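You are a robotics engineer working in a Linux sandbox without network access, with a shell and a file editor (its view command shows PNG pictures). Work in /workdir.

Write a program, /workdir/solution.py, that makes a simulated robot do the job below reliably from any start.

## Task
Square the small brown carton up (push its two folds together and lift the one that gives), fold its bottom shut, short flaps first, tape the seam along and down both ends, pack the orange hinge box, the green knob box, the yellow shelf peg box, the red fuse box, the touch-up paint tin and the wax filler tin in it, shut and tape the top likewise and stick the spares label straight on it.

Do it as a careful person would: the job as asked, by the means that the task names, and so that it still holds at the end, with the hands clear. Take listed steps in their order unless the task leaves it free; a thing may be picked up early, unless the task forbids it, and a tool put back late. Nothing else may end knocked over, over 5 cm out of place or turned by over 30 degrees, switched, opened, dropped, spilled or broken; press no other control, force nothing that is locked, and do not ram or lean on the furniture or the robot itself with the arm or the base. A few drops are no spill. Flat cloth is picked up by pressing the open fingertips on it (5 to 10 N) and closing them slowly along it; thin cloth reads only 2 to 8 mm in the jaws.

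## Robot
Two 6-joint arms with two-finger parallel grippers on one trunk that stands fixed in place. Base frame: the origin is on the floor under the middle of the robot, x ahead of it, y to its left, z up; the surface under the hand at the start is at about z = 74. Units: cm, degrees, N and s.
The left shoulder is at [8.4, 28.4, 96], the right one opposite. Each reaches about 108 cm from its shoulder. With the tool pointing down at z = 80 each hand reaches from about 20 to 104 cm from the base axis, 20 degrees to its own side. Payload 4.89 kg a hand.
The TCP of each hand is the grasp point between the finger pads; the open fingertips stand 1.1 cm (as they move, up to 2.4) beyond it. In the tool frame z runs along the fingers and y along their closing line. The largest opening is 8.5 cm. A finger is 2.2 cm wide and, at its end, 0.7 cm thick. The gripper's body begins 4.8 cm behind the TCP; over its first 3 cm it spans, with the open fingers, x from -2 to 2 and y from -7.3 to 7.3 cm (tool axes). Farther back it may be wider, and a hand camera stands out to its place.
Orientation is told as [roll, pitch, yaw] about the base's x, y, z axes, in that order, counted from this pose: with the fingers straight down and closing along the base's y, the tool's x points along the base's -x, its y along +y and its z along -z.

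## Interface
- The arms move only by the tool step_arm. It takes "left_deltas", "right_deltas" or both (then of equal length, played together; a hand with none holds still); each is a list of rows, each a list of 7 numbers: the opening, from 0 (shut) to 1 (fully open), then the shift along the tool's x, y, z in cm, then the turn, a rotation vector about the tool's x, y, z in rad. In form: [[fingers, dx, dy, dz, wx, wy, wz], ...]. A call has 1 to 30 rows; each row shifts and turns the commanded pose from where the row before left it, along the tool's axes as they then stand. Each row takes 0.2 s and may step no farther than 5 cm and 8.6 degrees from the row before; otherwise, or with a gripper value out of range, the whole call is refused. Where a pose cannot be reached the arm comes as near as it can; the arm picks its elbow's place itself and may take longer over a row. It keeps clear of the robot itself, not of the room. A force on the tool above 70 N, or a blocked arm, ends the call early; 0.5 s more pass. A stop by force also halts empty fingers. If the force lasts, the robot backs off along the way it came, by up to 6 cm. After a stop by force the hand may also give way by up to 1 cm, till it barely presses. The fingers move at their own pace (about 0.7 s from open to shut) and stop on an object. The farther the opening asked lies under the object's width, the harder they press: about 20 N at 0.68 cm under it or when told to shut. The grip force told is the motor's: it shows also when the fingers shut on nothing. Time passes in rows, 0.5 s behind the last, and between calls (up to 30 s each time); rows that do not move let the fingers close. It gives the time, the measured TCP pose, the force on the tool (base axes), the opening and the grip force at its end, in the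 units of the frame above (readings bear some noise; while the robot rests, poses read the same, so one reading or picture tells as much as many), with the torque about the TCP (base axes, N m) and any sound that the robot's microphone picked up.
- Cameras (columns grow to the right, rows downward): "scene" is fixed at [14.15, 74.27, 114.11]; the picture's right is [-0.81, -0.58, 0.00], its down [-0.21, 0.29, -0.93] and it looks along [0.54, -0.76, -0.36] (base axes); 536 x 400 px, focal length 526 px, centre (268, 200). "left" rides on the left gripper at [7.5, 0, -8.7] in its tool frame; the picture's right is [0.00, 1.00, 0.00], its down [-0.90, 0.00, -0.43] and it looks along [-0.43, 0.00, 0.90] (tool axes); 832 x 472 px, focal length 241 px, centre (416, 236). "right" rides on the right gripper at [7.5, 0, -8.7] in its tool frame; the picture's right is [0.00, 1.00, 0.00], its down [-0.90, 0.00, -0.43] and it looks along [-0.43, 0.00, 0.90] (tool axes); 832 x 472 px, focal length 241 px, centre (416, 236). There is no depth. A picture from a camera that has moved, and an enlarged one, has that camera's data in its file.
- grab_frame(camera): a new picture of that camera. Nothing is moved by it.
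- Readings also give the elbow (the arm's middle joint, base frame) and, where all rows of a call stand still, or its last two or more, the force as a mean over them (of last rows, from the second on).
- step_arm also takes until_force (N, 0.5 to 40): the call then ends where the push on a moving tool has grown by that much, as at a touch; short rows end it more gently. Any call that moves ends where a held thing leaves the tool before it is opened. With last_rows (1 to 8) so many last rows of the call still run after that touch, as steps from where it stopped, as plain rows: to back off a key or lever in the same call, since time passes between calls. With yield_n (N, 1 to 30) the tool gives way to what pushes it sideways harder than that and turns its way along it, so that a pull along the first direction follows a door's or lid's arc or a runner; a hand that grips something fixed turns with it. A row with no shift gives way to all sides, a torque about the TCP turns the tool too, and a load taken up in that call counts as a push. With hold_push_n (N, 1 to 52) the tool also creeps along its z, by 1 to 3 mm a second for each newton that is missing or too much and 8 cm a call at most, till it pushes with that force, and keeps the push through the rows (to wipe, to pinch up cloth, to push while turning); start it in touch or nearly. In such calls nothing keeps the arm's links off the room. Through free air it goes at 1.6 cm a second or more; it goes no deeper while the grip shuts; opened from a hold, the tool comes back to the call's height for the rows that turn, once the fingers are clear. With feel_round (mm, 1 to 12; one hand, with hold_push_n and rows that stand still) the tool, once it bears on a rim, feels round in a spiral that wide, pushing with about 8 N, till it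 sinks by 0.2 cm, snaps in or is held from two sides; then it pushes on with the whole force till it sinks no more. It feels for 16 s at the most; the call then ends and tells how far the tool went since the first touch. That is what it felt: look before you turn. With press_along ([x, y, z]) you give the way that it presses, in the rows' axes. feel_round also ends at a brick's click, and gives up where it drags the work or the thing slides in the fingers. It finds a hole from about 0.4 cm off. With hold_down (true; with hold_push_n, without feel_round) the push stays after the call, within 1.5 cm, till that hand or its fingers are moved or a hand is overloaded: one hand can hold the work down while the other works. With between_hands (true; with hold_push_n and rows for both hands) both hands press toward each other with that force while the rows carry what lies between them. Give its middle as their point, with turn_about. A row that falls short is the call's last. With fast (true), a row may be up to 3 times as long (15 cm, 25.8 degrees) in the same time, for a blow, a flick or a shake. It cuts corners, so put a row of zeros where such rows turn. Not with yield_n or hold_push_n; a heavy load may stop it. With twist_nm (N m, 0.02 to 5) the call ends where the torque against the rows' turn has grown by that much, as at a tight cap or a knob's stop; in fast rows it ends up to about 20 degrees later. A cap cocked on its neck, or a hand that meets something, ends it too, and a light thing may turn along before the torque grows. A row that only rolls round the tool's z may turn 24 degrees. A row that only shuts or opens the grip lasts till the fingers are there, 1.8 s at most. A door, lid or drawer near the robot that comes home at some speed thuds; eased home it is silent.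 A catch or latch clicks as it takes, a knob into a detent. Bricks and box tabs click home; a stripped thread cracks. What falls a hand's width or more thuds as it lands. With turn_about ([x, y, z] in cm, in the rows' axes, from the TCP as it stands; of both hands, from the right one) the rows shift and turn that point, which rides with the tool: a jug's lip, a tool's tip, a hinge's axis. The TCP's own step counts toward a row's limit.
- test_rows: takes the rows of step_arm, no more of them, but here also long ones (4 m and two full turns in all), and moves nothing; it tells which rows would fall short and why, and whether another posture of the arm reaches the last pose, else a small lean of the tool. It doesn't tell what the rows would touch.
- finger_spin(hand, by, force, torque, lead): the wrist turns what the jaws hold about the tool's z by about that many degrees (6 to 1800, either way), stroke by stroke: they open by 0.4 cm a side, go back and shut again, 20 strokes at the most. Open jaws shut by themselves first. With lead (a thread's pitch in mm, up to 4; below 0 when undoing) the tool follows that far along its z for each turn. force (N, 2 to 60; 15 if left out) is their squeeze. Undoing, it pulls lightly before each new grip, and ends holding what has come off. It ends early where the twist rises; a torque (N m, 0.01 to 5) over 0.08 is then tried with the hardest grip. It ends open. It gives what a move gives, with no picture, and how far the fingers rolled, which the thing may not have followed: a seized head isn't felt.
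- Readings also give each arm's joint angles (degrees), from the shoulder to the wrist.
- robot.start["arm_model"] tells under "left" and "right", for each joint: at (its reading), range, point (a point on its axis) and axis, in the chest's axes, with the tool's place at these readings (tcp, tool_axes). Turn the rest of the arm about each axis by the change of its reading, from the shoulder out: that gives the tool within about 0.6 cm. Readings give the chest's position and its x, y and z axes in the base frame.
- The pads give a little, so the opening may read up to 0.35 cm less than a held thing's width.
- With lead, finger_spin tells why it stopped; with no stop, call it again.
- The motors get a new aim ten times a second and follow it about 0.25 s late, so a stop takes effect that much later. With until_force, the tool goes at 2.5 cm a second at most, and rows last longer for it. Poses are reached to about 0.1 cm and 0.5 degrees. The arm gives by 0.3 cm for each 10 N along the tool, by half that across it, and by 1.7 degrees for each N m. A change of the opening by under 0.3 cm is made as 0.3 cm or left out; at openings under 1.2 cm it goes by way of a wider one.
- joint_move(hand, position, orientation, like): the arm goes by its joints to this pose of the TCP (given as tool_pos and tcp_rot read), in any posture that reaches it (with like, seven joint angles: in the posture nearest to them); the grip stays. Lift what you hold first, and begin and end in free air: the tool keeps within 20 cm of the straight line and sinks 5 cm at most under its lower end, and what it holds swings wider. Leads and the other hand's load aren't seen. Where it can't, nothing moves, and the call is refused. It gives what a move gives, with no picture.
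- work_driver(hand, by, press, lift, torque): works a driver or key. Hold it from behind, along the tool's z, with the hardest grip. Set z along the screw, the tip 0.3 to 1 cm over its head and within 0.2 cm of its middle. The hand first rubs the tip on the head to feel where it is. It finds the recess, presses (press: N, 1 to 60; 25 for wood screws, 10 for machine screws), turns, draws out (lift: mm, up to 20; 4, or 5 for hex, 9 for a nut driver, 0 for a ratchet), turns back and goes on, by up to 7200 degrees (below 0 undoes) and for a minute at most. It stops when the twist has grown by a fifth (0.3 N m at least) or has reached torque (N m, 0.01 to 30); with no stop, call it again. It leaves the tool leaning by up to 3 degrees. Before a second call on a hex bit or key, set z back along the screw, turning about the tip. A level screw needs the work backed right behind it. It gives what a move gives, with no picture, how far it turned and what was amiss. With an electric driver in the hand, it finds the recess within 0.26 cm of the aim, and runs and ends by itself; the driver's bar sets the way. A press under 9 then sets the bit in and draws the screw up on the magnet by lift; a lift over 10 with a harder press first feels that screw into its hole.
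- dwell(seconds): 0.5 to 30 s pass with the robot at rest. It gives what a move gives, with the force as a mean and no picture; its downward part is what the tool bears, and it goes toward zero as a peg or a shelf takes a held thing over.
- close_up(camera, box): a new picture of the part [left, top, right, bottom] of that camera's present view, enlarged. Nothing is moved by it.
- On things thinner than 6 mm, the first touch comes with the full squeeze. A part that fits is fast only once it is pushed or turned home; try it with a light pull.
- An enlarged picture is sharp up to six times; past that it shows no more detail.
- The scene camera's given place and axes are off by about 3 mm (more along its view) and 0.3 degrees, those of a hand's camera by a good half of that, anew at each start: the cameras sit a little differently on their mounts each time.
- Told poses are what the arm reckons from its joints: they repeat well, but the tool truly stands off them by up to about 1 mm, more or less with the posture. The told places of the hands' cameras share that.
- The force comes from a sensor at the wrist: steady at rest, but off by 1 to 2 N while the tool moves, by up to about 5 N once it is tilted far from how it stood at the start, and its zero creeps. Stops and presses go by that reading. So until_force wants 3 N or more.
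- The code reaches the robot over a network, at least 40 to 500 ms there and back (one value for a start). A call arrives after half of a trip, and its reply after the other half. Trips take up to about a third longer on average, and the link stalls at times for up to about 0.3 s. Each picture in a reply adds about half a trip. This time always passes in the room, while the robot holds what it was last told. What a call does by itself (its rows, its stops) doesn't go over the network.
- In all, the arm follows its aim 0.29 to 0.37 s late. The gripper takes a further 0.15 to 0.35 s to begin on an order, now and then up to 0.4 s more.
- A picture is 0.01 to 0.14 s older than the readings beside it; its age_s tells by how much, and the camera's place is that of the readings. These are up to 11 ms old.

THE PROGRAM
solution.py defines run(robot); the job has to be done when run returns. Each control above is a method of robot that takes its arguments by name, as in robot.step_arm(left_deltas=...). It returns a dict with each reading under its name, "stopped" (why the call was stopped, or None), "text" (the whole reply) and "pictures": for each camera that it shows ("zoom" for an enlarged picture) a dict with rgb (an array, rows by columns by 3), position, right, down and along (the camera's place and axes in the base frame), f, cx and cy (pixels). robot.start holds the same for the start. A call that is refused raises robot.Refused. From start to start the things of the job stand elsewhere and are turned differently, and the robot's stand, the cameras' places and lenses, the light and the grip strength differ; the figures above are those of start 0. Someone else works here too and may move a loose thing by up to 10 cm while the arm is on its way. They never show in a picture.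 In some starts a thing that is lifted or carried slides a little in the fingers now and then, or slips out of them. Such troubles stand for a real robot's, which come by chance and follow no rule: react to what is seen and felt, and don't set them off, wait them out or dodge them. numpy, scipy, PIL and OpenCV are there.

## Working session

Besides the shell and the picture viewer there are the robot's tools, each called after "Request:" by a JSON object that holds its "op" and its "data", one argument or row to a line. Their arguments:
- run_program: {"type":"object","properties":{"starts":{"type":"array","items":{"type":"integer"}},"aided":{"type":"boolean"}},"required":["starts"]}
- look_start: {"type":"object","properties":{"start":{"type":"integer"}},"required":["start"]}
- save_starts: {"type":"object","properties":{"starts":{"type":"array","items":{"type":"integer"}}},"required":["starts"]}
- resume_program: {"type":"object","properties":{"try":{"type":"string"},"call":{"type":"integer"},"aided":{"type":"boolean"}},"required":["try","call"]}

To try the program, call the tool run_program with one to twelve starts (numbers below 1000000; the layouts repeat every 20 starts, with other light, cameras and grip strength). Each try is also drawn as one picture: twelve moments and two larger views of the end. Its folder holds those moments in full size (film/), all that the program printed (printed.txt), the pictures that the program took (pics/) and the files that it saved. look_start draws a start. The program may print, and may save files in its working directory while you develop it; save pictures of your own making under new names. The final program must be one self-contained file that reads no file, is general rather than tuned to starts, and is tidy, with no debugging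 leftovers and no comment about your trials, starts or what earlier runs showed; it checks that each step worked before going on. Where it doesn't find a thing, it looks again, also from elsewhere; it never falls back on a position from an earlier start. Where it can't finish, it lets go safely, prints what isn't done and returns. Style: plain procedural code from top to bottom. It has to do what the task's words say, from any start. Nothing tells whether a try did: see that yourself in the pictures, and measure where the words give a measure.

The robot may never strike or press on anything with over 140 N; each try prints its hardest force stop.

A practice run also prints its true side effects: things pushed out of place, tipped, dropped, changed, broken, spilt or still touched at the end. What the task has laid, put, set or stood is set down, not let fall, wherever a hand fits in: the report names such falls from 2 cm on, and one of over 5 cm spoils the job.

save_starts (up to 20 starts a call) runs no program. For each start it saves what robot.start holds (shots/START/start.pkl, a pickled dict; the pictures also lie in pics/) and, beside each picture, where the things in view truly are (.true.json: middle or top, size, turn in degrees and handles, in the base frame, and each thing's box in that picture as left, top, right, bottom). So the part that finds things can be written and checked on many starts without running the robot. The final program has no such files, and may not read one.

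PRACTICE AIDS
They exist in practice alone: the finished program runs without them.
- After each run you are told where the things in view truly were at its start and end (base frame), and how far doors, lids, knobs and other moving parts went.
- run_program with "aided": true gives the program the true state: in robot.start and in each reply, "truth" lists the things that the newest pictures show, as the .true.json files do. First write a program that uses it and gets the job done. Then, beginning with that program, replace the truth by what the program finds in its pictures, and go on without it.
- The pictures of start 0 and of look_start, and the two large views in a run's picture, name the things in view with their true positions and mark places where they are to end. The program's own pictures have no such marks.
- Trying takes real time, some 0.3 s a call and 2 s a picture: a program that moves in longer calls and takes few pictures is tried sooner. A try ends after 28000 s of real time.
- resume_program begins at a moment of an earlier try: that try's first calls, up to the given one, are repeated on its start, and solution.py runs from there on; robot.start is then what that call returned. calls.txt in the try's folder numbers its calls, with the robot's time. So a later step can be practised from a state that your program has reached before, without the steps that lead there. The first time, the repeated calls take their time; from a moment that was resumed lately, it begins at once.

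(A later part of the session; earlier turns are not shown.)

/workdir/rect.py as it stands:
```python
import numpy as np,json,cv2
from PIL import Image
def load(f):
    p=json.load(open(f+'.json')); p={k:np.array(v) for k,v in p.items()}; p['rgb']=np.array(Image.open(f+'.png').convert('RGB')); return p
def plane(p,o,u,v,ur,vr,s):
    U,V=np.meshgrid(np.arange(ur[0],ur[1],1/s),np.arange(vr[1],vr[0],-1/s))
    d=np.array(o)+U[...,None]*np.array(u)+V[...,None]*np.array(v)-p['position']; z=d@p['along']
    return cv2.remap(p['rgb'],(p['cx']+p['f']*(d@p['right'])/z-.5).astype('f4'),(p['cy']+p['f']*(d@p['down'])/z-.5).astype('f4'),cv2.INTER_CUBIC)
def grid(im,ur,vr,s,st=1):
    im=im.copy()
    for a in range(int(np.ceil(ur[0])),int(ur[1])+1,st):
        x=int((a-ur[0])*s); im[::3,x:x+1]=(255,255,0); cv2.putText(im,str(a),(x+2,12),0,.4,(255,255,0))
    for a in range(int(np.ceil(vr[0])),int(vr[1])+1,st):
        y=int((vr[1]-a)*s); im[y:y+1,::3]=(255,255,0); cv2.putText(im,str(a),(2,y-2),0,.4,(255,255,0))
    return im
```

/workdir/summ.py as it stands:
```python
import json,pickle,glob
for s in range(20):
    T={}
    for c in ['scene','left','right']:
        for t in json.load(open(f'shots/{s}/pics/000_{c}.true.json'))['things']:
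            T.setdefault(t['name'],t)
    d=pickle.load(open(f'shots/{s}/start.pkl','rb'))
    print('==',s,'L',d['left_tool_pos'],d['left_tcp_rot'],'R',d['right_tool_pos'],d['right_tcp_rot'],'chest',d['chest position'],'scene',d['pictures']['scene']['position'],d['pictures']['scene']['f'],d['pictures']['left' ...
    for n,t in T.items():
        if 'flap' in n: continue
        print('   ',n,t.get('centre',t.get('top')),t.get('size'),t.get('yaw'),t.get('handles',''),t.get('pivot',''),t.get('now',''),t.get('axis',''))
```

```bash
cd /workdir && cat src/e_pack.py src/f_label.py; cat dev.py hooks.py tmp_exp.py sumlog.sh
```

```text
# ---------------------------------------------------------------- packing

# For each item in turn: its place along the seam, the item it rests on, and the hand's way of setting it down:
# the side of its camera, its lean to that side, and its tilt toward a long wall (the knuckles stay in the middle).
# The middle of the carton is filled highest, since the short flaps have to swing down at the ends.
PACKING = {
    "wax filler tin": (7.5, None, -1, 25, 0),
    "yellow shelf peg box": (-7.45, None, 1, 25, 9),
    "orange hinge box": (0, None, 1, 0, -17),
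    "green knob box": (0, None, 1, 0, 17),
    "red fuse box": (0, "green knob box", 1, 0, 19),
    "touch-up paint tin": (0, "orange hinge box", 1, 0, -19),
}
FLOOR = 2 * CARDBOARD
KNUCKLES = 8.2                         # behind the TCP
ITEM_VIEWS = [(70, 32, 122), (56, 42, 118), (78, 12, 116), (78, 50, 114), (66, -4, 122)]


def wrist_housings(pose):
    """The middles of the left arm's last joints and of the forearm's end."""
    offset = wrist_offset("left", pose)
    aside = unit(np.cross(Z, offset))
    back = unit(np.cross(aside, pose[1][:, 2]))
    spots = [back * b + aside * a for b, a in ((0, 0), (10, 0), (10, 6), (10, 13))]
    return SHOULDER["left"] + offset + np.array(spots + [spots[-1] + np.cross(Z, aside) * 10 + Z])


def fly(point, R):
    """Takes the left hand over everything to above a point."""
    height = TABLE + 24
    if S["left"][0][2] < height - 0.3:
        travel(left=drawn_in("left", (np.r_[S["left"][0][:2], height], S["left"][1])), speed=3)
    swivel("left", drawn_in("left", (np.r_[point[:2], max(point[2], height)], R)))


def item_photo():
    """A picture from the left hand with the carton, the gun and the label blanked out."""
    picture = photo("left")
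    gun = block((-7, 26), (-5, 9), (0, 6))
    for place, corners in ((S["carton"], standing(0, 0) * 1.05), (S["gun"], gun), (S["label"], block((-7, 9), (-6, 6), (0, 8)))):
        points = world(place, corners)
        if ((points - picture["position"]) @ picture["along"]).min() > 1:
            hidden = np.zeros(picture["free"].shape, np.uint8)
            cv2.fillConvexPoly(hidden, cv2.convexHull(np.int32(np.clip(project(picture, points), -1e4, 1e4))), 1)
            picture["free"] &= hidden == 0
    return picture


def find_items(names):
    """Looks over the table, from one place after the other, until these items are found."""
    set_opening(left=8.5)
    for name in names:
        S["items"].pop(name, None)
    for view in ITEM_VIEWS:
        fly(vec(*view), rot(Y, -8) @ DOWN)
        picture = item_photo()
        for name in names:
            if name not in S["items"]:
                place = see_item(picture, name, (S["backdrop"] > 1.5) * (PLAN_Y > S["gun"][1]), exact=True)
                if place is not None:
                    S["items"][name] = place
        if all(name in S["items"] for name in names):
            return


def item_room(name):
    """A plan of the distance to the other items on the table."""
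    taken = sum((paint(item_corners(other), place) for other, place in S["items"].items() if other != name), paint(standing(0, 0), S["carton"]))
    return cv2.distanceTransform(np.uint8(taken == 0), cv2.DIST_L2, 5) * GRID


def grasp_pose(name, place, R, span):
    """The hand's pose to take an item where it is `span` wide."""
    height = ITEMS[name][0][2]
    tip = max(0.55 + 1.1 * abs(R[2, 0]) + (span / 2 + 1.2) * abs(R[2, 1]), height - 2.2)
    middle = (tip + height) / 2
    beyond = np.sqrt(5.7 ** 2 - (span / 2 - 0.5) ** 2) - 3.25
    return world(place, (0, 0, middle)) + R[:, 2] * ((tip - middle) / R[2, 2] - beyond), R


def choose_grasp(name):
    """The best way to take an item: (orientation relative to the item, span, whether it suits the packing)."""
    size, is_round, _ = ITEMS[name]
    place, lean, room = S["items"][name], PACKING[name][3], item_room(name)
    ways = []
    for angle in range(0, 360, 15 if is_round else 90):
        span = size[1] if angle % 180 == 0 else size[0]
        out = rot(Z, place[2] + angle) @ X
        if span < 7.5 and out[0] < 0.7:
            if span < 6:
                ways.append((leaning(out, lean), span, True, 0.3 * out[0] - 0.5 * span * (lean > 0) + 0.5 * span * (lean == 0)))
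            for side, slant in itertools.product(range(0, 360, 45), (5, 14, 22)):
                R = rot(rot(Z, side) @ X, slant) @ leaning(out, 0)
                ways.append((R, span, False, 7 + 0.3 * out[0] + 0.2 * span + 6 * abs(R[2, 1]) * span / size[2]))

    def cost(way):
        pose = grasp_pose(name, place, *way[:2])
        points = hand_outline(pose, min(way[1] + 2.2, 8.5))
        carton = min(carton_gap(points), carton_gap(wrist_housings(pose)) - 5)
        items = sample(room, cells(points[points[:, 2] < TABLE + 4.6])[None] + 0.5)
        backdrop = sample(S["backdrop"], cells(points)[None] + 0.5).min()
        return (way[3] + 20 * max(1.0 - carton, 0) + 12 * max(0.5 - items.min(), 0) + 10 * (items == 0).mean()
                + 10 * max(1.2 - backdrop, 0) + 30 * max(np.linalg.norm(wrist_offset("left", moved(pose, Z * 5))) - REACH, 0))

    return min(ways, key=cost)[:3]


def take_item(name):
    """Picks an item up and notes where its foot is in the tool frame. Tells whether the hold suits the packing."""
    for attempt in range(6):
        if name not in S["items"]:
            find_items([name])
            if name not in S["items"]:
                break
        guess = S["items"][name]
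        R, span, suits = choose_grasp(name)
        above = drawn_in("left", moved(grasp_pose(name, guess, R, span), Z * 9))
        set_opening(left=span + 2.2)
        fly(*above)
        travel(left=above)
        place = see_item(item_photo(), name, around(guess, 13), exact=attempt < 3)
        if place is None:
            del S["items"][name]
            continue
        S["items"][name] = place
        turned = 0 if ITEMS[name][1] else wrap(place[2] - guess[2], 180)
        if np.linalg.norm(place[:2] - guess[:2]) > 1.2 or abs(turned) > 12:
            continue
        pose = grasp_pose(name, place, rot(Z, turned) @ R, span)
        travel(left=moved(pose, Z * 4))
        if go(left=pose, speed=1, until_force=5) and S["left"][0][2] > pose[0][2] + 0.4:
            continue
        if grasp("left", name, span - 0.5, span + (0.4 if suits else 1.3)):
            del S["items"][name]
            S["load", "left"].update(span=span, foot=pose[1].T @ (world(place, (0, 0, 0)) - measured("left")[0]) * vec(1, 0, 1))
            travel(left=drawn_in("left", moved(pose, Z * 6)), speed=1.5)
            return suits
    raise Failed(f"the {name} could not be picked up")


def lower(pose, by_way_of=()):
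    """Lowers the held item until it is borne. Tells how far above that pose this was."""
    if not play(left=[*by_way_of, moved(pose, Z * 1.5)], until_force=7):
        go(left=moved(pose, -Z * 0.8), speed=0.2, until_force=3.5)
    return S["left"][0][2] - pose[0][2]


def bring_nearer():
    """Sets the held item down at a roomy place in easy reach."""
    name, foot, span = (S["load", "left"][key] for key in ("name", "foot", "span"))
    x, y = np.meshgrid(PLAN_X, PLAN_Y, indexing="ij")
    score = (np.minimum(item_room(name), 10) + 0.5 * np.minimum(S["backdrop"], 12) - 0.05 * np.hypot(x - S["edge"] - 18, y - 35)
             - 2 * np.maximum(S["carton"][1] + 23 - y, 0) - 2 * np.maximum(S["edge"] + 7 - x, 0) - 2 * np.maximum(x - 88, 0))
    spot, roll = peak(score)[1], wrist_roll("left", S["left"])
    R = rot(Z, np.clip(roll, -80, 80) - roll) @ S["left"][1]
    pose = np.r_[spot, TABLE] - R @ foot, R
    fly(*pose)
    travel(left=moved(pose, Z * 6))
    lower(pose)
    grip("left", span + 2)
    S["items"][name] = np.r_[spot, np.degrees(np.arctan2(R[1, 1], R[0, 1])) + 90 + 90 * (span != ITEMS[name][0][1])]


def put_in():
    """Carries the held item over the flaps, upright, and sets it down in the carton."""
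    name, foot, span = (S["load", "left"][key] for key in ("name", "foot", "span"))
    along, base, side, lean, tilt = PACKING[name]
    height = FLOOR + (ITEMS[base][0][2] if base else 0) + span / 2 * sin(abs(tilt))
    upright = leaning(Y * side, lean)
    R = rot(Y, -tilt) @ upright
    tcp = vec(KNUCKLES * sin(tilt), along, height) - R @ foot * vec(0, 1, 1)
    for attempt, nudge in enumerate((0, 0.5, -0.5, 0)):
        look_at_carton([standing(0, 0)], ["right"], shift=8)
        turn = rot(Z, S["carton"][2])
        pose = world(S["carton"], tcp + Y * nudge), turn @ R
        fly(pose[0], turn @ upright)
        early = lower(pose, [moved(pose, Z * (14 - height))])
        if early < (1.2 if attempt < 3 else 3.2):
            grip("left", span + 0.7)
            travel(left=moved(S["left"], -pose[1][:, 2] * 0.8 + Z * 1.5), speed=1)
            travel(left=moved(pose, Z * (TABLE + 24 - pose[0][2])), speed=2.5)
            return
        fly(pose[0] + Y * 20, turn @ upright)
    raise Failed(f"the {name} would not go into the carton")


def fell_in(name):
    """Whether an item that is nowhere on the table left the fingers over the open carton."""
    if name in S["items"] or name not in S["lost"]:
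        return False
    return (np.abs((S["lost"][name] - world(S["carton"], (0, 0, 0))) @ rot(Z, S["carton"][2]))[:2] < (WIDE, LONG)).all()


def pack():
    look_at_carton([standing(0, 0)])
    travel(right=watch_pose("right", 18, 8))
    find_items([name for name in PACKING if name not in S["packed"]])
    for name in PACKING:
        if name not in S["packed"] and not fell_in(name):
            for attempt in range(4):
                if take_item(name):
                    break
                bring_nearer()
            else:
                raise Failed(f"there was no room to take the {name}")
            put_in()
        S["packed"].add(name)


# ---------------------------------------------------------------- the label

PINCH = 1.4                            # how far the fingertips reach over the label's free end
LAY_PITCH = 42
LAY_DROOP = LAY_PITCH + 8              # the label's slope as it hangs from the fingers
LABEL_ACROSS = -3.5                    # its place on the near long flap


def pinch_pose(tip, heading, pitch):
    """The fingers one above the other, pointing along a heading and down by `pitch`, their shut tips at that point."""
    R = rot(Z, heading) @ rot(Y, pitch - 90) @ DOWN @ rot(Z, 90)
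    return tip - R[:, 2] * 2.35, R


def pinch_label():
    """Takes the label by the end that stands off the dispenser and peels it upward."""
    raise_hands(TABLE + 26, ["right"])
    set_opening(right=8.5)
    for height in (14, 22, 30):
        travel(right=(world(S["label"], (0, 0, DISPENSER + height)), rot(Z, S["label"][2]) @ rot(Y, -15) @ DOWN))
        place = see_label(photo("right"), where=around(S["label"], 14))
        if place is not None:
            break
    else:
        raise Failed("the label was not found")
    moved_by = np.linalg.norm(place[:2] - S["label"][:2])
    S["label"] = place
    if moved_by > 3:
        return False
    ahead = rot(Z, place[2]) @ X
    pose = pinch_pose(world(place, (PINCH - LABEL[0] / 2, 0, DISPENSER + 0.3)), place[2], 30)
    set_opening(right=2.6)
    travel(right=moved(pose, Z * 9 - ahead * 4))
    travel(right=moved(pose, -ahead * 4))
    if go(right=pose, speed=0.8, until_force=4):
        travel(right=moved(pose, -ahead * 5))
        return False
    grip("right", 0)
    travel(right=moved(pose, Z * 4), speed=0.5)
    travel(right=moved(pose, Z * 18), speed=2)
    return True


def hand_over_label(along, up, lean=35):
    """The left fingertips over the label's place."""
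    R = leaning(rot(Z, S["carton"][2]) @ Y, lean)
    return world(S["carton"], (LABEL_ACROSS, along, shut_top() + up + 1.1 * sin(lean))) - R[:, 2] * 2.35, R


def hang_label():
    """Holds the label square over its place, its far end 4 cm up. Returns that pose, or None if no label is held."""
    heading = S["carton"][2] + 90
    axes = rot(Z, heading) @ rot(Y, LAY_DROOP)
    far_end = world(S["carton"], (LABEL_ACROSS, LABEL[0] / 2, shut_top() + 4))
    middle = far_end - axes[:, 0] * LABEL[0] / 2
    pose = pinch_pose(far_end - axes[:, 0] * (LABEL[0] - PINCH), heading, LAY_PITCH)
    set_opening(left=8.5)
    travel(left=hand_over_label(13, 15), right=moved(pose, Z * 3), speed=2.5, turn=6)
    for attempt in range(3):
        travel(right=pose, speed=1)
        S["reply"] = S["robot"].dwell(seconds=0.6)
        picture = photo("left", middle + block((-8, 8), (-8, 8), (0,)) @ axes.T)
        picture.update({key: axes.T @ picture[key] for key in ("right", "down", "along")},
                       position=axes.T @ (picture["position"] - middle) + Z * TABLE)
        off, share = fit([(picture, white(picture), label_paper(0))], (0, 0, 0), (2.0, 1.2, 0.6, 0.4))
        if share < 0.35:
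            return None
        turn = rot(axes[:, 2], -off[2])
        pose = middle + turn @ (pose[0] - middle - axes[:, :2] @ off[:2]), turn @ pose[1]
        if np.hypot(*off[:2]) < 0.6 and abs(off[2]) < 3:
            break
    return pose


def press_label(along):
    """The left fingertips come down on the label and stay there."""
    travel(left=hand_over_label(along, 1.2))
    go(left=hand_over_label(along, -0.8), speed=0.25, until_force=3)
    go(left=moved(S["left"], -Z * 0.35), speed=0.3)


def stick_label():
    for attempt in range(5):
        look_at_carton([standing()])
        hanging = hang_label() if pinch_label() else None
        if hanging is not None:
            break
    else:
        raise Failed("the label could not be picked up")
    along, length = rot(Z, S["carton"][2]) @ Y, LABEL[0] - PINCH
    arc = [moved(hanging, along * length * (cos(LAY_DROOP) - cos(a)) + Z * (length * (sin(a) - sin(LAY_DROOP)) - 4))
           for a in np.linspace(LAY_DROOP, 9, 14)]
    travel(right=arc[0], speed=0.8)
    set_opening(left=0)
    play(right=arc)
    travel(left=hand_over_label(6, 4))
    press_label(3.6)
    travel(left=hand_over_label(3.6, 1.2))
    press_label(1.5)
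    grip("right", 1.7)
    go(right=moved(arc[-1], -along * 3.5), speed=0.3)
    travel(right=moved(arc[-1], Z * 10 - along * 14), speed=2)
    travel(left=hand_over_label(1.5, 1.2))
    for opening in (0, 3.6):
        set_opening(left=opening)
        for spot in (4.2, 2.5, 0.8, -0.9, -2.6, -4.2):
            press_label(spot)
            travel(left=hand_over_label(spot, 1.2))
    set_opening(left=8.5, right=8.5)
    goal = np.r_[world(S["carton"], (LABEL_ACROSS, 0, 0))[:2], S["carton"][2] + 90]
    for picture in look_at_carton([standing()]):
        place = see_label(picture, shut_top(), goal[2] + np.arange(-28, 29, 7), around(goal, 8))
        if place is not None and np.linalg.norm(place[:2] - goal[:2]) < 2.5 and abs(wrap(place[2] - S["carton"][2] - 90)) < 5:
            return
    raise Failed("the label does not lie straight on the carton")

# ======== DEV ========
import pickle,base64,time,traceback,zlib
from PIL import Image
np.set_printoptions(precision=2,suppress=True,linewidth=200)
_log=open('log.txt','w'); D={'n':0,'truth':{},'t0':time.time(),'q':{}}
def L(*a): _log.write(' '.join(str(x) for x in a)+'\n'); _log.flush()
def fm(v,n=1): return 'None' if v is None else ','.join(f'{x:.{n}f}' for x in v)
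LIMS=np.array([[-170,170],[-95,112],[-999,999],[2,164],[-66,273],[-170,170],[-175,175]])
class Spy:
    def __init__(s,r): s.r=r; s.start=r.start; s.Refused=r.Refused; s.note(r.start)
    def note(s,r):
        for t in r.get('truth') or []:
            n=t['name'].replace('small brown carton','c'); o=D['truth'].get(n)
            if o and (n in ITEMS or n in('blue tape gun','label dispenser','carton leaflet')) and abs(t['centre'][2]-o['centre'][2])<.3 and np.linalg.norm(np.subtract(t['centre'],o['centre']))>1 and t['centre'][2]<(90 if 'leaf' in n else 78) and ('carton' not in S or np.linalg.norm(np.subtract(t['centre'][:2],S['carton'][:2]))>12): L('   #%d MOVED'%D['n'],n,o['centre'],t['centre'])
        for t in r.get('truth') or []: D['truth'][t['name'].replace('small brown carton','c')]=t
        D['fresh']=[t['name'].replace('small brown carton','c') for t in r.get('truth') or []] or D.get('fresh',[])
        for h in HANDS:
            q=r.get(h+'_joint angles')
            if q:
                m=np.minimum(q-LIMS[:,0],LIMS[:,1]-q); m[5]=min(m[5],abs(q[5])); j=m.argmin()
                if m[j]<D['q'].get(h,(99,))[0]: D['q'][h]=(round(float(m[j])),f'j{j}',D['n'])
    def __getattr__(s,k):
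        def f(**kw):
            r=getattr(s.r,k)(**kw); D['n']+=1; s.note(r)
            if r.get('stopped') and (VERB or not('until_force' in kw and 'changed' in r['stopped'] or 'left the tool' in r['stopped'])): L('   #%d stop:'%D['n'],r['stopped'][:60])
            if 'left the tool' in (r.get('stopped') or '') and any(h+' hand' in r['stopped'] and S['opening',h]==0 and D.get('w',{}).get(h,0)>1 for h in HANDS): L('   #%d SLIP'%D['n'],r['stopped'][:50],*[fm(r[h+'_tool_pos']) for h in HANDS if S['opening',h]==0])
            if 'left_width' in r: D['w']={h:r[h+'_width'] for h in HANDS}
            t=r.get('text','')
            for line in t.split('\n'):
                if line.lower().startswith('sound') or 'thud' in line: L('   #%d'%D['n'],line[:90])
            if k=='step_arm' and not r.get('stopped'):
                for h in HANDS:
                    if h+'_deltas' in kw:
                        e=np.linalg.norm(np.array(r[h+'_tool_pos'])-S[h][0]); F=np.linalg.norm(r[h+'_force'])
                        if e>.6+F*.035 or F>30: L('   #%d %s off %.2f F %s'%(D['n'],h,e,fm(r[h+'_force'])))
            return r
        return f
def flaps(): return ' '.join(f"{''.join(w[0] for w in n.split()[1:])}={t['now']:.0f}" for n,t in D['truth'].items() if 'now' in t and n in D['fresh'])
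def true_carton():
    t=D['truth'].get('c')
    return '' if t is None else f"true c {fm(t['centre'])} y{t['yaw']} t{t['tilt']} "+flaps()
def trace(name,show):
    f=globals()[name]
    def g(*a,**k):
        r=f(*a,**k)
        try: L('  #%d'%D['n'],name,show(r,*a,**k))
        except Exception as e: L('trace',name,repr(e))
        return r
    globals()[name]=g
def snap(n,at=None,half=16):
    rb=S['robot']; p=D.get('scene') or rb.grab_frame(camera='scene')['pictures']['scene']; D['scene']=p
    if at is None: at=world(S['carton'],(0,0,10))
    u=project(p,at); w=half*p['f']/np.linalg.norm(at-p['position'])
    r=rb.close_up(camera='scene',box=[int(x) for x in(max(0,u[0]-w*1.34),max(0,u[1]-w),min(536,u[0]+w*1.34),min(400,u[1]+w))])
    if n: Image.fromarray(r['pictures']['zoom']['rgb']).save(f"s{D['n']:04d}{n}.png")
_run=run
def save(k): pickle.dump({**{k:v for k,v in S.items() if k not in('robot','reply')},'n':D['n']},open(f'state{k}.pkl','wb'))
def mark(t):
    L(f"== {t} (call {D['n']}, clock {S['reply']['clock']:.0f}, real {time.time()-D['t0']:.0f})",D['q'] if any(v[0]<10 for v in D['q'].values()) else ''); D['q']={}
def run(robot):
    b=begin
    def begin_(r):
        b(r)
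        if STATE:
            st=min(pickle.loads(zlib.decompress(base64.b64decode(STATE))),key=lambda s:sum(np.linalg.norm(s.get(h,S[h])[0]-S[h][0]) for h in HANDS)); D['n']=st.pop('n'); S.update(st)
    globals()['begin']=begin_
    hooks()
    def wrapped(i,name,step):
        def f():
            if i not in D: save(i)
            D[i]=1; mark(f'{i} {name}')
            try: step()
            except Exception as e:
                L('FAILED #%d'%D['n'],repr(e) if isinstance(e,Failed) else traceback.format_exc()[-900:]); save('F%d'%D['n']); raise
            if i==LAST: save(i+1)
        return f
    STEPS[:]=[(n,wrapped(i,n,s),t) for i,(n,s,t) in enumerate(STEPS) if FIRST<=i<=LAST]
    _run(Spy(robot)); mark('end')
def hooks():
    def titem(n):
        t=D['truth'].get(n); return '' if not t else f"true {fm(t['centre'])} y{t['yaw']:.0f} t{t['tilt']:.0f}"
    def inside():
        c=D['truth'].get('c'); out=[]
        for n in ITEMS:
            t=D['truth'].get(n)
            if t and n in D['fresh']:
                l=(np.array(t['centre'])-world(S['carton'],(0,0,0)))@rot(Z,S['carton'][2])
                if abs(l[0])<9 and abs(l[1])<12: out.append(f"{n[:3]} {fm(l)} y{t['yaw']:.0f} t{t['tilt']:.0f}")
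        return ' | '.join(out)
    D['inside']=inside
    def err(r,n):
        t=D['truth'].get(n)
        return 'None' if r is None else fm(r) if not t else 'err '+fm(r-vec(*t['centre'][:2],r[2]-wrap(r[2]-t['yaw'],180)*(not ITEMS[n][1])),2)
    trace('see_item',lambda r,p,n,*a,**k:n[:3]+' '+err(r,n))
    trace('take_item',lambda r,n:f"{n[:3]} span {S['load','left']['span']} w {width('left'):.2f} suits {r}")
    trace('lower',lambda r,*p:'%.2f F %s'%(r,fm(force('left'))))
    trace('put_in',lambda r:(str(photo('left') and inside()) if len(S['packed'])==5 or VERB else ''))
    trace('see_flat',lambda r,*a:fm(r,2))
    trace('see_gun',lambda r,*a:fm(r[0],1)+f" {r[1]}"+' true '+' '.join(str(D['truth'].get('blue tape gun',{}).get(k)) for k in('handles','yaw','tilt')))
    trace('see_label',lambda r,*a,**k:fm(r,2)+' true '+str({k:D['truth'].get('spares label',{}).get(k) for k in('centre','yaw')}))
    trace('see_carton',lambda r,*a:fm(r,2)+(' CMOVED' if r is not None and np.linalg.norm(r[:2]-a[2][:2])>1.5 else '')+' share %.2f '%S['share']+true_carton())
    trace('roomier_place',lambda r:fm(r-S['flat'])+' edge %.1f'%S['edge'])
    trace('work_place',lambda r:fm(r)+' room %.1f'%room_at(r[None])[0])
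    if VERB: trace('squeeze',lambda r,a:'%.1f'%r)
    trace('carry',lambda r,*a,**k:str(r))
    if VERB:
        g=globals()['play']
        def play_(left=None,right=None,**k):
            r=g(left,right,**k); F={h:force(h) for h in HANDS}
            if max(np.linalg.norm(f) for f in F.values())>3 and S.get('loud',1): L('    #%d'%D['n'],*[f"{h[0]} {fm(measured(h)[0]) if p is not None else ''} F {fm(F[h])}" for h,p in zip(HANDS,(left,right)) if p is not None or np.linalg.norm(F[h])>6])
            return r
        globals()['play']=play_
    trace('tape_stroke',lambda r:'roller '+fm(S['roller']-GUN_ROLLER+GUN_GRIP,2)+str(snap('tape') if VERB else ''))
    trace('fold_long_flaps',lambda r:str(r)+str(snap('long') if VERB else '')+flaps())
    trace('hold_shut',lambda r:fm(force('left'))+' z %.2f'%(S['left'][0][2]-hold_pose(0)[0][2]))
    trace('take_gun',lambda r:'w %.2f'%width('right'))
    trace('sight_gun',lambda r:f"{r} lean {S['gun lean']:.1f} "+str({k:D['truth'].get('blue tape gun',{}).get(k) for k in('tilt',)}))
    def tl():
        t=D['truth'].get('spares label'); return t and f"true label {fm((np.array(t['centre'])-world(S['carton'],(0,0,0)))@rot(Z,S['carton'][2]),2)} y{t['yaw']-S['carton'][2]:.1f} t{t['tilt']} z{t['foot_top_z']}"
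    f0=fit
    def fit_(parts,place,*a,**k):
        r=f0(parts,place,*a,**k)
        if len(a) and a[0]==(2.0,1.2,0.6,0.4): L('  #%d hang'%D['n'],fm(r[0],2),'share %.2f'%r[1],tl())
        return r
    globals()['fit']=fit_
    trace('pinch_label',lambda r:f"{r} w {width('right')}")
    trace('stick_label',lambda r:tl())
    if VERB: trace('press_label',lambda r,a:fm(force('left'))+str(snap('lab',world(S['carton'],(-3,0,11)),9) if D.setdefault('pl',[]).append(1) or len(D['pl']) in(1,2,3) else '')+tl())
    trace('tape_shows',lambda r,*a:r)

import random
def inject():
    p0=play; rng=random.Random(int(S['reply']['left_tool_pos'][0]*1000)+SEED); D.update(drops=0,todo=None)
    def play_(left=None,right=None,**k):
        if D['todo'] is not None and S['load','right'] and right is not None:
            pts=[S['right'][0]]+[p[0] for p in right]; cum=np.cumsum(np.linalg.norm(np.diff(pts,axis=0),axis=1))
            if cum[-1]>D['todo']:
                n=int(np.searchsorted(cum,D['todo']))+1; D['todo']=None; D['drops']+=1
                p0(left=left and list(left)[:n],right=list(right)[:n],**k)
                at=measured('right'); S['opening','right']=3.6
                try: S['load','right']=None; p0(right=[S['right']]*3)
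                finally: pass
                S['lost']['tape gun']=at[0]; L('DROP',D['drops'],'#%d'%D['n'],D['tag'],'rel carton',fm(at[0]-world(S['carton'],(0,0,0)),0),'edge',fm([at[0][0]-S['edge']],0))
                raise Failed('injected')
            D['todo']-=cum[-1]
        return p0(left,right,**k)
    globals()['play']=play_
    h0=tape_half
    def half():
        t0=take_gun
        def tg():
            t0(); D['todo']=rng.uniform(0,175); D['tag']='at %.0f'%D['todo']
        globals()['take_gun']=tg
        try: h0()
        finally: globals()['take_gun']=t0; D['todo']=None
    globals()['tape_half']=half
    s0=tape_shows
    globals()['tape_shows']=lambda p,h: D['drops']>=DROPS or D['fails']>=2
    for n in('drag_gun','tip_gun_over','lay_gun_right'): trace(n,lambda r,*a:'w %.1f'%width('right'))
    g0=grasp_gun
    trace('grasp_gun',lambda r,*a:f"{r} w {width('right'):.2f}")
    d0=tidy_gun; D['fails']=0
    def tidy():
        n=D['n']
        try: d0(); L('RECOVERED in',D['n']-n); D['fails']=0
        except Failed as e: L('NOT RECOVERED',e); D['fails']+=1; raise
    globals()['tidy_gun']=tidy
def exp():
    if 'drops' not in D: inject()
    tape_seam()
STEPS[4]=('exp',exp,14); DROPS=6; SEED=0
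#!/bin/bash
# sumlog.sh RUN : one short block per start
for d in /workdir/runs/$(printf %03d $1)_start*; do echo "## $(basename $d) $(grep '^== end' $d/log.txt | cut -c4-60) | $(tail -1 $d/printed.txt | cut -c1-70)"; grep -E 'FAILED|SLIP|MOVED| off |stop:|False|None |None$|thud|Error|j[0-9]' $d/log.txt | grep -v 'suits False' | awk '!(/tape_shows False/)' | cut -c1-${2:-120} | head -${3:-12}; done
```

```bash
cd /workdir && for d in runs/05[0-4]_start*; do grep -H 'SLIP' $d/log.txt | sed 's/runs\///; s/\/log.txt//' | cut -c1-120; done; ls runs | tail -30 | tr '\n' ' '; ls runs/053_start9
```

```text
051_start3:   #446 SLIP stopped in row 4 (left hand): the held thing left  67.1,-16.4,108.4
051_start3:   #537 SLIP stopped in row 4 (left hand): the held thing left  67.3,-17.2,108.7
052_start1:   #239 SLIP stopped in row 4 (left hand): the held thing left  90.1,35.7,82.9
052_start11:   #269 SLIP stopped in row 4 (left hand): the held thing left  69.3,29.4,83.6
052_start11:   #283 SLIP stopped in row 4 (left hand): the held thing left  69.2,29.4,83.5
052_start11:   #317 SLIP stopped in row 4 (left hand): the held thing left  87.6,36.4,93.3
052_start11:   #347 SLIP stopped in row 6 (left hand): the held thing left  95.2,27.6,100.1
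052_start6:   #288 SLIP stopped in row 8 (left hand): the held thing left  72.2,21.7,100.0
052_start6:   #367 SLIP stopped in row 9 (left hand): the held thing left  58.8,19.3,99.9
052_start8:   #171 SLIP stopped in row 1 (right hand): the held thing left 62.7,-29.8,97.8
052_start9:   #294 SLIP stopped in row 4 (left hand): the held thing left  60.4,41.0,93.2
052_start9:   #361 SLIP stopped in row 7 (left hand): the held thing left  66.9,21.0,100.0
053_start0:   #323 SLIP stopped in row 4 (left hand): the held thing left  56.0,27.1,98.1
053_start10:   #114 SLIP stopped in row 8 (right hand): the held thing left 62.4,-25.2,86.2
053_start19:   #337 SLIP stopped in row 4 (left hand): the held thing left  81.1,32.9,82.8
053_start19:   #357 SLIP stopped in row 6 (left hand): the held thing left  81.2,32.9,98.0
053_start19:   #443 SLIP stopped in row 7 (left hand): the held thing left  71.4,11.8,98.0
053_start6:   #122 SLIP stopped in row 8 (right hand): the held thing left 63.3,-17.9,86.3
053_start8:   #297 SLIP stopped in row 12 (left hand): the held thing left 67.4,12.8,97.8
053_start9:   #98 SLIP stopped in row 8 (right hand): the held thing left 60.6,-30.1,104.0
054_start10:   #121 SLIP stopped in row 2 (right hand): the held thing left 62.5,-25.1,86.2
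052_start13 052_start14 052_start15 052_start2 052_start4 052_start5 052_start6 052_start8 052_start9 053_start0 053_start10 053_start16 053_start17 053_start18 053_start19 053_start3 053_start5 053_start6 053_start7 053_start8 053_start9 054_start10 055_start21 055_start22 055_start24 055_start26 055_start27 055_start29 055_start33 055_start36 calls.txt
film
film.png
log.txt
pics
printed.txt
solution.py
state0.pkl
state1.pkl
state2.pkl
state3.pkl
state4.pkl
stateF118.pkl
stateF136.pkl
stateF154.pkl
stateF172.pkl
stateF98.pkl
```

```bash
cd /workdir && for d in runs/055_start*; do echo "## $d"; grep -E 'work_place|DROP|RECOVERED|thud|FAILED' $d/log.txt | cut -c1-110; done; cat off.py | head -40; python3 summ.py 2>/dev/null | head -30 | cut -c1-220
```

```text
## runs/055_start21
  #21 work_place 67.0,2.5,0.0 room 15.0
DROP 1 #111 at 128 rel carton -1,-8,38 edge 11
FAILED #111 Failed('injected')
NOT RECOVERED the tape gun could not be picked up
   #158 heard: thud
FAILED #166 Failed('the tape gun was not found')
NOT RECOVERED the tape gun was not found
## runs/055_start22
  #29 work_place 72.0,3.0,0.0 room 19.5
DROP 1 #85 at 43 rel carton -1,-15,40 edge 10
FAILED #85 Failed('injected')
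   #95 heard: thud, thud, thud
NOT RECOVERED the tape gun was not found
FAILED #130 Failed('the tape gun was not found')
NOT RECOVERED the tape gun was not found
## runs/055_start24
  #21 work_place 63.0,3.0,0.0 room 24.3
DROP 1 #110 at 172 rel carton -0,-33,23 edge 12
FAILED #110 Failed('injected')
RECOVERED in 32
DROP 2 #208 at 163 rel carton -4,-37,32 edge 9
FAILED #208 Failed('injected')
   #212 heard: thud
NOT RECOVERED the tape gun could not be picked up
FAILED #328 Failed('a hand did not get to its place (stopped in row 4 (right hand): the arm was blocked; the c
RECOVERED in 25
   #405 heard: rip, snap, thud
DROP 3 #405 at 109 rel carton -3,-21,37 edge 10
FAILED #405 Failed('injected')
   #428 heard: thud, thud
NOT RECOVERED the tape gun was not found
FAILED #455 Failed('the tape gun was not found')
NOT RECOVERED the tape gun was not found
## runs/055_start26
  #37 work_place 63.0,7.2,0.0 room 18.8
   #118 heard: snap, thud
DROP 1 #118 at 110 rel carton -2,-24,35 edge 11
FAILED #118 Failed('injected')
NOT RECOVERED the tape gun could not be picked up
FAILED #230 Failed('the tape gun could not be picked up')
NOT RECOVERED the tape gun could not be picked up
## runs/055_start27
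  #22 work_place 63.0,3.0,0.0 room 19.1
DROP 1 #85 at 82 rel carton -2,-31,24 edge 16
FAILED #85 Failed('injected')
   #89 heard: thud
NOT RECOVERED the tape gun slipped out of the fingers
DROP 2 #198 at 167 rel carton 1,-38,27 edge 19
FAILED #198 Failed('injected')
   #202 heard: thud
NOT RECOVERED the tape gun slipped out of the fingers
## runs/055_start29
  #30 work_place 63.0,3.0,0.0 room 22.4
DROP 1 #106 at 110 rel carton -2,-21,36 edge 11
FAILED #106 Failed('injected')
   #112 heard: thud
RECOVERED in 36
   #194 heard: snap, thud
DROP 2 #194 at 105 rel carton -3,-26,33 edge 10
FAILED #194 Failed('injected')
RECOVERED in 29
   #253 heard: thud
DROP 3 #253 at 36 rel carton -2,-23,42 edge 11
FAILED #253 Failed('injected')
NOT RECOVERED the tape gun could not be picked up
FAILED #416 Failed('the tape gun could not be picked up')
NOT RECOVERED a hand did not get to its place (stopped in row 8 (right hand): the arm was blocked (forearm on 
FAILED #457 Failed('a hand did not get to its place (stopped in row 3 (right hand): the arm was blocked; the c
NOT RECOVERED the tape gun could not be picked up
## runs/055_start33
  #30 work_place 72.0,4.2,0.0 room 19.7
DROP 1 #90 at 54 rel carton -1,-15,40 edge 11
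FAILED #90 Failed('injected')
   #102 heard: thud, thud
NOT RECOVERED the tape gun was not found
FAILED #118 Failed('the carton does not stand as it should')
FAILED #126 Failed('the carton does not stand as it should')
FAILED #134 Failed('the carton does not stand as it should')
FAILED #142 Failed('the carton does not stand as it should')
FAILED #150 Failed('the carton does not stand as it should')
FAILED #158 Failed('the carton does not stand as it should')
FAILED #166 Failed('the carton does not stand as it should')
FAILED #174 Failed('the carton does not stand as it should')
FAILED #182 Failed('the carton does not stand as it should')
FAILED #190 Failed('the carton does not stand as it should')
FAILED #198 Failed('the carton does not stand as it should')
FAILED #206 Failed('the carton does not stand as it should')
FAILED #214 Failed('the carton does not stand as it should')
## runs/055_start36
  #39 work_place 67.2,9.8,0.0 room 18.5
DROP 1 #121 at 116 rel carton -2,-18,37 edge 10
FAILED #121 Failed('injected')
NOT RECOVERED the tape gun was not found
FAILED #167 Failed('the tape gun was not found')
NOT RECOVERED the tape gun was not found
import glob,json,sys,pickle
exec(''.join(open(f).read() for f in sorted(glob.glob('/workdir/src/*.py'))))
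from PIL import Image
from rect import load
np.set_printoptions(precision=2,suppress=True,linewidth=220)
def state(run,k):
    d=glob.glob(f'/workdir/runs/{run:03d}_*')[0]; S.clear(); S.update(pickle.load(open(f'{d}/state{k}.pkl','rb'))); return d
def pic(d,name,hand=None,opening=8.5): return develop(load(f'{d}/pics/{name}'),hand or name.split('_')[1],opening)
== 0 L [51.06, 36.21, 106.62] [0.0, 0.0, -0.1] R [52.68, -19.02, 106.98] [0.0, 0.0, 0.0] chest [-0.01, 0.02, 95.99] scene [ 14.15  74.27 114.11] 525.8 241.3
    small brown carton [63.5, 0.2, 74.2] [21.0, 10.1, 0.4] -90.0    
    orange hinge box [85.9, 25.4, 75.8] [8.5, 5.0, 3.6] 108.0    
    small brown carton inside [59.0, 0.2, 81.6] [19.8, 13.3] -90.0    
    green knob box [52.3, 38.0, 75.8] [7.0, 3.6, 3.6] -6.0    
    yellow shelf peg box [60.7, 36.8, 75.3] [5.5, 4.0, 2.6] -38.0    
    red fuse box [51.3, 24.7, 75.4] [5.0, 3.0, 2.8] 172.0    
    touch-up paint tin [73.4, 24.5, 76.0] [4.6, 4.6, 4.0] -132.0    
    wax filler tin [61.2, 15.6, 75.2] [5.0, 5.0, 2.4] 25.0    
    spares label [69.3, -49.5, 81.5] [7.0, 10.5, 0.0] -90.0    
    small brown carton back wall [63.5, -14.2, 75.1] None None  [63.5, -24.7, 74.9] 178.0 [-1.0, 0.0, 0.0]
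    blue tape gun [66.4, -35.1, 76.9] [30.7, 12.5, 5.8] 2.0 [[57.1, -37.2, 76.9]]   
== 1 L [54.89, 30.68, 98.13] [0.0, 0.0, 0.0] R [61.62, -17.34, 107.3] [0.0, 0.0, 0.0] chest [0.01, 0.01, 95.98] scene [  8.58 151.01 128.58] 549.5 241.3
    small brown carton [73.5, 0.2, 74.2] [21.0, 10.1, 0.4] -90.0    
    orange hinge box [60.5, 30.3, 75.8] [8.5, 5.0, 3.6] 127.0    
    small brown carton inside [69.0, 0.2, 81.6] [19.8, 13.3] -90.0    
    green knob box [80.8, 37.0, 75.8] [7.0, 3.6, 3.6] 162.0    
    yellow shelf peg box [89.8, 5.6, 75.3] [5.5, 4.0, 2.6] 47.0    
    red fuse box [68.0, 19.1, 75.4] [5.0, 3.0, 2.8] 166.0    
    touch-up paint tin [78.7, 17.1, 76.0] [4.6, 4.6, 4.0] -12.0    
    wax filler tin [90.7, 35.9, 75.2] [5.0, 5.0, 2.4] -136.0    
    spares label [79.2, -49.5, 81.5] [7.0, 10.5, 0.0] -90.0    
    small brown carton back wall [73.5, -14.3, 75.1] None None  [73.5, -24.8, 74.9] 178.0 [-1.0, 0.0, 0.0]
    blue tape gun [76.3, -35.1, 76.9] [30.7, 12.5, 5.8] 2.0 [[67.1, -37.2, 76.9]]   
    small brown carton left wall [73.5, 3.5, 74.8] None None  [73.5, -3.8, 74.9] 2.0 [-1.0, 0.0, 0.0]
== 2 L [69.63, 32.61, 97.87] [0.0, 0.0, 0.0] R [58.68, -15.17, 100.63] [0.0, 0.0, 0.0] chest [0.0, -0.01, 96.01] scene [  5.65 -70.63 107.14] 475.2 241.3
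    small brown carton [71.9, 1.8, 74.2] [21.0, 10.1, 0.4] -70.0    
    orange hinge box [89.6, 24.6, 75.8] [8.5, 5.0, 3.6] -151.0    
    small brown carton inside [67.7, 0.2, 81.6] [19.8, 13.3] -70.0    
    green knob box [75.4, 38.3, 75.8] [7.0, 3.6, 3.6] 37.0    
```

```bash
cd /workdir && for s in 21 26 29; do echo "## $s"; grep -vE 'see_carton|tape_shows|hold_shut' runs/055_start$s/log.txt | awk '/DROP/{c++} c>=( '$s'==29?3:1)' | head -24 | cut -c1-150; done; echo; grep -B8 -A3 'arm was blocked' runs/055_start24/log.txt | cut -c1-150 | head -30
```

```text
## 21
DROP 1 #111 at 128 rel carton -1,-8,38 edge 11
FAILED #111 Failed('injected')
== 4 exp (call 116, clock 217, real 312) 
  #121 see_gun None None true [[66.3, -3.6, 108.4]] 78.0 90
  #124 see_gun 87.1,15.7,162.1 fallen over true [[66.3, -3.6, 108.4]] 78.0 90
  #126 see_gun 80.4,-9.2,164.9 fallen over true [[66.3, -3.6, 108.4]] 78.0 90
  #128 see_gun 63.6,10.7,56.6 fallen over true [[66.3, -3.6, 108.4]] 78.0 90
  #130 see_gun 83.3,-21.8,92.9 fallen over true [[66.3, -3.6, 108.4]] 78.0 90
  #132 see_gun None None true [[66.3, -3.6, 108.4]] 78.0 90
  #135 see_gun 87.2,15.9,159.3 fallen over true [[66.3, -3.6, 108.4]] 78.0 90
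  #137 see_gun 80.2,-9.6,168.2 fallen over true [[66.3, -3.6, 108.4]] 78.0 90
  #139 see_gun 63.9,11.9,54.6 fallen over true [[66.3, -3.6, 108.4]] 78.0 90
  #141 see_gun 83.0,-21.5,101.9 fallen over true [[66.3, -3.6, 108.4]] 78.0 90
  #143 see_gun None None true [[66.3, -3.6, 108.4]] 78.0 90
  #146 see_gun 87.3,15.7,161.9 fallen over true [[66.3, -3.6, 108.4]] 78.0 90
  #148 see_gun 79.9,-8.9,168.2 fallen over true [[66.3, -3.6, 108.4]] 78.0 90
NOT RECOVERED the tape gun could not be picked up
  #155 see_gun 93.0,23.7,-90.7 fallen over true [[71.1, 1.1, 108.8]] 113.0 90
  #157 see_gun None None true [[62.2, 21.5, 98.8]] 41.0 97
   #158 heard: thud
  #160 see_gun None None true [[62.2, 21.5, 98.8]] 41.0 97
  #163 see_gun None None true [[62.2, 21.5, 98.8]] 41.0 97
  #166 see_gun None None true [[62.2, 21.5, 98.8]] 41.0 97
FAILED #166 Failed('the tape gun was not found')
## 26
DROP 1 #118 at 110 rel carton -2,-24,35 edge 11
FAILED #118 Failed('injected')
== 4 exp (call 123, clock 226, real 312) 
  #128 see_gun 65.6,-32.6,63.1 fallen over true [[60.9, -18.6, 111.7]] 85.0 90
  #130 see_gun 63.6,-33.5,59.3 hub up true [[63.5, -31.7, 85.0]] 56.0 33
  #134 drag_gun w 0.0
  #134 lay_gun_right w 0.0
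  #137 see_gun 65.1,-32.5,59.6 hub up true [[64.6, -30.9, 84.3]] 56.0 30
  #141 drag_gun w 0.0
  #141 lay_gun_right w 0.0
  #144 see_gun 68.1,-31.8,62.8 hub up true [[67.3, -30.5, 83.5]] 58.0 27
  #146 see_gun 67.7,-31.7,61.4 hub up true [[67.3, -30.5, 83.5]] 58.0 27
  #150 drag_gun w 0.0
  #150 lay_gun_right w 0.0
  #153 see_gun 69.7,-31.4,65.6 hub up true [[69.0, -30.4, 82.8]] 61.0 24
  #157 drag_gun w 0.0
  #157 lay_gun_right w 0.0
  #160 see_gun 71.4,-32.8,39.5 hub up true [[70.9, -31.5, 82.6]] 35.0 23
  #162 see_gun 70.7,-32.3,37.1 hub up true [[70.9, -31.5, 82.6]] 35.0 23
  #164 grasp_gun False w 5.52
  #167 see_gun 70.9,-32.2,37.3 hub up true [[70.9, -31.5, 82.6]] 35.0 23
  #169 grasp_gun False w 5.52
  #172 see_gun 70.9,-32.3,37.4 hub up true [[70.9, -31.4, 82.6]] 35.0 23
  #174 grasp_gun False w 5.52
## 29
DROP 3 #253 at 36 rel carton -2,-23,42 edge 11
FAILED #253 Failed('injected')
== 4 exp (call 258, clock 534, real 656) 
  #263 see_gun 63.4,-50.3,92.4 fallen over true [[61.2, -21.4, 119.7]] 85.0 90
  #265 see_gun 63.8,-50.0,87.1 fallen over true [[64.0, -50.8, 77.2]] 90.0 90
  #269 grasp_gun True w 3.43
  #272 tip_gun_over w 6.5
  #272 lay_gun_right w 6.5
  #275 see_gun 62.9,-51.2,76.5 fallen over true [[63.1, -51.8, 77.7]] 80.0 54
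  #277 see_gun 63.1,-51.2,73.4 hub up true [[63.1, -51.8, 77.7]] 80.0 54
  #282 grasp_gun False w 5.57
  #282 lay_gun_right w 5.6
  #285 see_gun 62.6,-51.1,72.0 hub up true [[62.7, -51.8, 77.7]] 78.0 54
  #290 grasp_gun False w 5.52
  #290 lay_gun_right w 5.5
  #293 see_gun 62.1,-51.1,70.0 hub up true [[62.2, -51.7, 77.7]] 76.0 54
  #298 grasp_gun False w 5.52
  #298 lay_gun_right w 5.5
  #301 see_gun 61.6,-51.0,68.2 hub up true [[61.7, -51.6, 77.7]] 74.0 53
  #306 grasp_gun False w 5.52
  #306 lay_gun_right w 5.5
  #309 see_gun 61.2,-50.8,66.8 hub up true [[61.2, -51.4, 77.7]] 73.0 53
  #314 grasp_gun False w 5.52
  #314 lay_gun_right w 5.5

  #305 see_gun 60.5,-54.5,68.6 hub up true [[60.5, -54.8, 77.6]] 72.0 46
  #310 grasp_gun False w 5.55
  #310 lay_gun_right w 5.5
  #313 see_gun 60.1,-54.3,67.9 hub up true [[60.2, -54.7, 77.6]] 71.0 44
  #318 grasp_gun False w 5.51
  #318 lay_gun_right w 5.5
  #321 see_gun 59.5,-54.2,67.1 hub up true [[59.7, -54.6, 77.5]] 70.0 43
  #325 grasp_gun True w 3.89
   #326 stop: stopped in row 13 (right hand): the arm was blocked; the com
   #328 stop: stopped in row 4 (right hand): the arm was blocked; the comm
FAILED #328 Failed('a hand did not get to its place (stopped in row 4 (right hand): the arm was blocked; the commanded pose is now the measured one)')
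   #329 stop: stopped in row 5 (right hand): the arm was blocked; the comm
== 4 exp (call 329, clock 629, real 744) 
  #333 see_carton 62.60,3.24,-7.57 share 0.82 true c 55.2,4.1,86.4 y-97.0 t90 rbf=92 bbf=90 bw=89 fbf=90 lbf=90 lw=91 rw=91
  #335 see_gun 59.4,-53.9,69.0 hub up true [[59.5, -54.0, 76.9]] 69.0 0
```

```bash
cd /workdir && cat t2.py; cat rect.py | head -20; cat ed.py; ls runs/055_start21/pics | sed -n '20,50p' | tr '\n' ' '; head -c 600 runs/055_start21/calls.txt
```

```text
from off import *
import os
for d,k,ns in(('053_start10',4,(189,194,197,200,205,209,213,220,247,252)),('053_start6',4,(92,198,203,205,210,216,296,301,303)),('053_start9',4,())):
    S.clear(); S.update(pickle.load(open(f'runs/{d}/state{k}.pkl','rb')))
    for n in ns:
        f=f'runs/{d}/pics/{n:03d}_right.png'
        if os.path.exists(f): p=pic('runs/'+d,f'{n:03d}_right',opening=5.5); print(d,n,p['position'],see_gun(p))
for d in sorted(glob.glob('runs/05[23]_start*')):
    S.clear(); S.update(pickle.load(open(f'{d}/state1.pkl','rb')))
    r=see_gun(pic(d,'004_right')); print(d[5:],r[1],(r[0]-S['gun'][:3]).round(1),end=' | ')
import numpy as np,json,cv2
from PIL import Image
def load(f):
    p=json.load(open(f+'.json')); p={k:np.array(v) for k,v in p.items()}; p['rgb']=np.array(Image.open(f+'.png').convert('RGB')); return p
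def plane(p,o,u,v,ur,vr,s):
    U,V=np.meshgrid(np.arange(ur[0],ur[1],1/s),np.arange(vr[1],vr[0],-1/s))
    d=np.array(o)+U[...,None]*np.array(u)+V[...,None]*np.array(v)-p['position']; z=d@p['along']
    return cv2.remap(p['rgb'],(p['cx']+p['f']*(d@p['right'])/z-.5).astype('f4'),(p['cy']+p['f']*(d@p['down'])/z-.5).astype('f4'),cv2.INTER_CUBIC)
def grid(im,ur,vr,s,st=1):
    im=im.copy()
    for a in range(int(np.ceil(ur[0])),int(ur[1])+1,st):
        x=int((a-ur[0])*s); im[::3,x:x+1]=(255,255,0); cv2.putText(im,str(a),(x+2,12),0,.4,(255,255,0))
    for a in range(int(np.ceil(vr[0])),int(vr[1])+1,st):
        y=int((vr[1]-a)*s); im[y:y+1,::3]=(255,255,0); cv2.putText(im,str(a),(2,y-2),0,.4,(255,255,0))
    return im
def sub(f,a,b,n=1):
    s=open(f).read(); assert s.count(a)>=1,(f,a); open(f,'w').write(s.replace(a,b) if n==0 else s.replace(a,b,n))
def cut(f,a,b,new):
    s=open(f).read(); i=s.index(a); j=len(s) if b is None else s.index(b,i); open(f,'w').write(s[:i]+new+s[j:])
A,B,C,Dd,Ee,Ff,Zz=('/workdir/src/'+x for x in('a_core.py','b_see.py','c_square.py','d_close.py','e_pack.py','f_label.py','z_run.py'))
041_left.png 042_right.json 042_right.png 058_left.json 058_left.png 059_right.json 059_right.png 075_left.json 075_left.png 076_right.json 076_right.png 080_right.json 080_right.png 089_left.json 089_left.png 093_zoom.json 093_zoom.png 095_zoom.json 095_zoom.png 146_left.json 146_left.png 147_right.json 147_right.png 150_right.json 150_right.png 152_left.json 152_left.png 153_right.json 153_right.png 155_right.json 155_right.png 1 1.6 s step_arm
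2 3.3 s step_arm
3 3.5 s grab_frame
4 4.0 s grab_frame
5 8.2 s step_arm
6 8.5 s grab_frame
7 8.9 s grab_frame
8 11.6 s step_arm
9 15.1 s step_arm
10 17.5 s step_arm
11 18.6 s step_arm
12 20.7 s step_arm
13 27.6 s step_arm
14 34.5 s step_arm
15 36.5 s step_arm
16 40.9 s step_arm
17 43.2 s step_arm
18 44.9 s step_arm
19 46.5 s step_arm
20 46.8 s grab_frame
21 47.2 s grab_frame
22 49.9 s step_arm
23 55.2 s step_arm
24 57.5 s step_arm
25 62.6 s step_arm
26 64.3 s step_arm
27 66.2 s step_arm
28 67.7 s step_arm
29 69.0 s step_arm
30 70.9 s step_arm
31 71.1 s grab_frame
32 71.5 s gra
```

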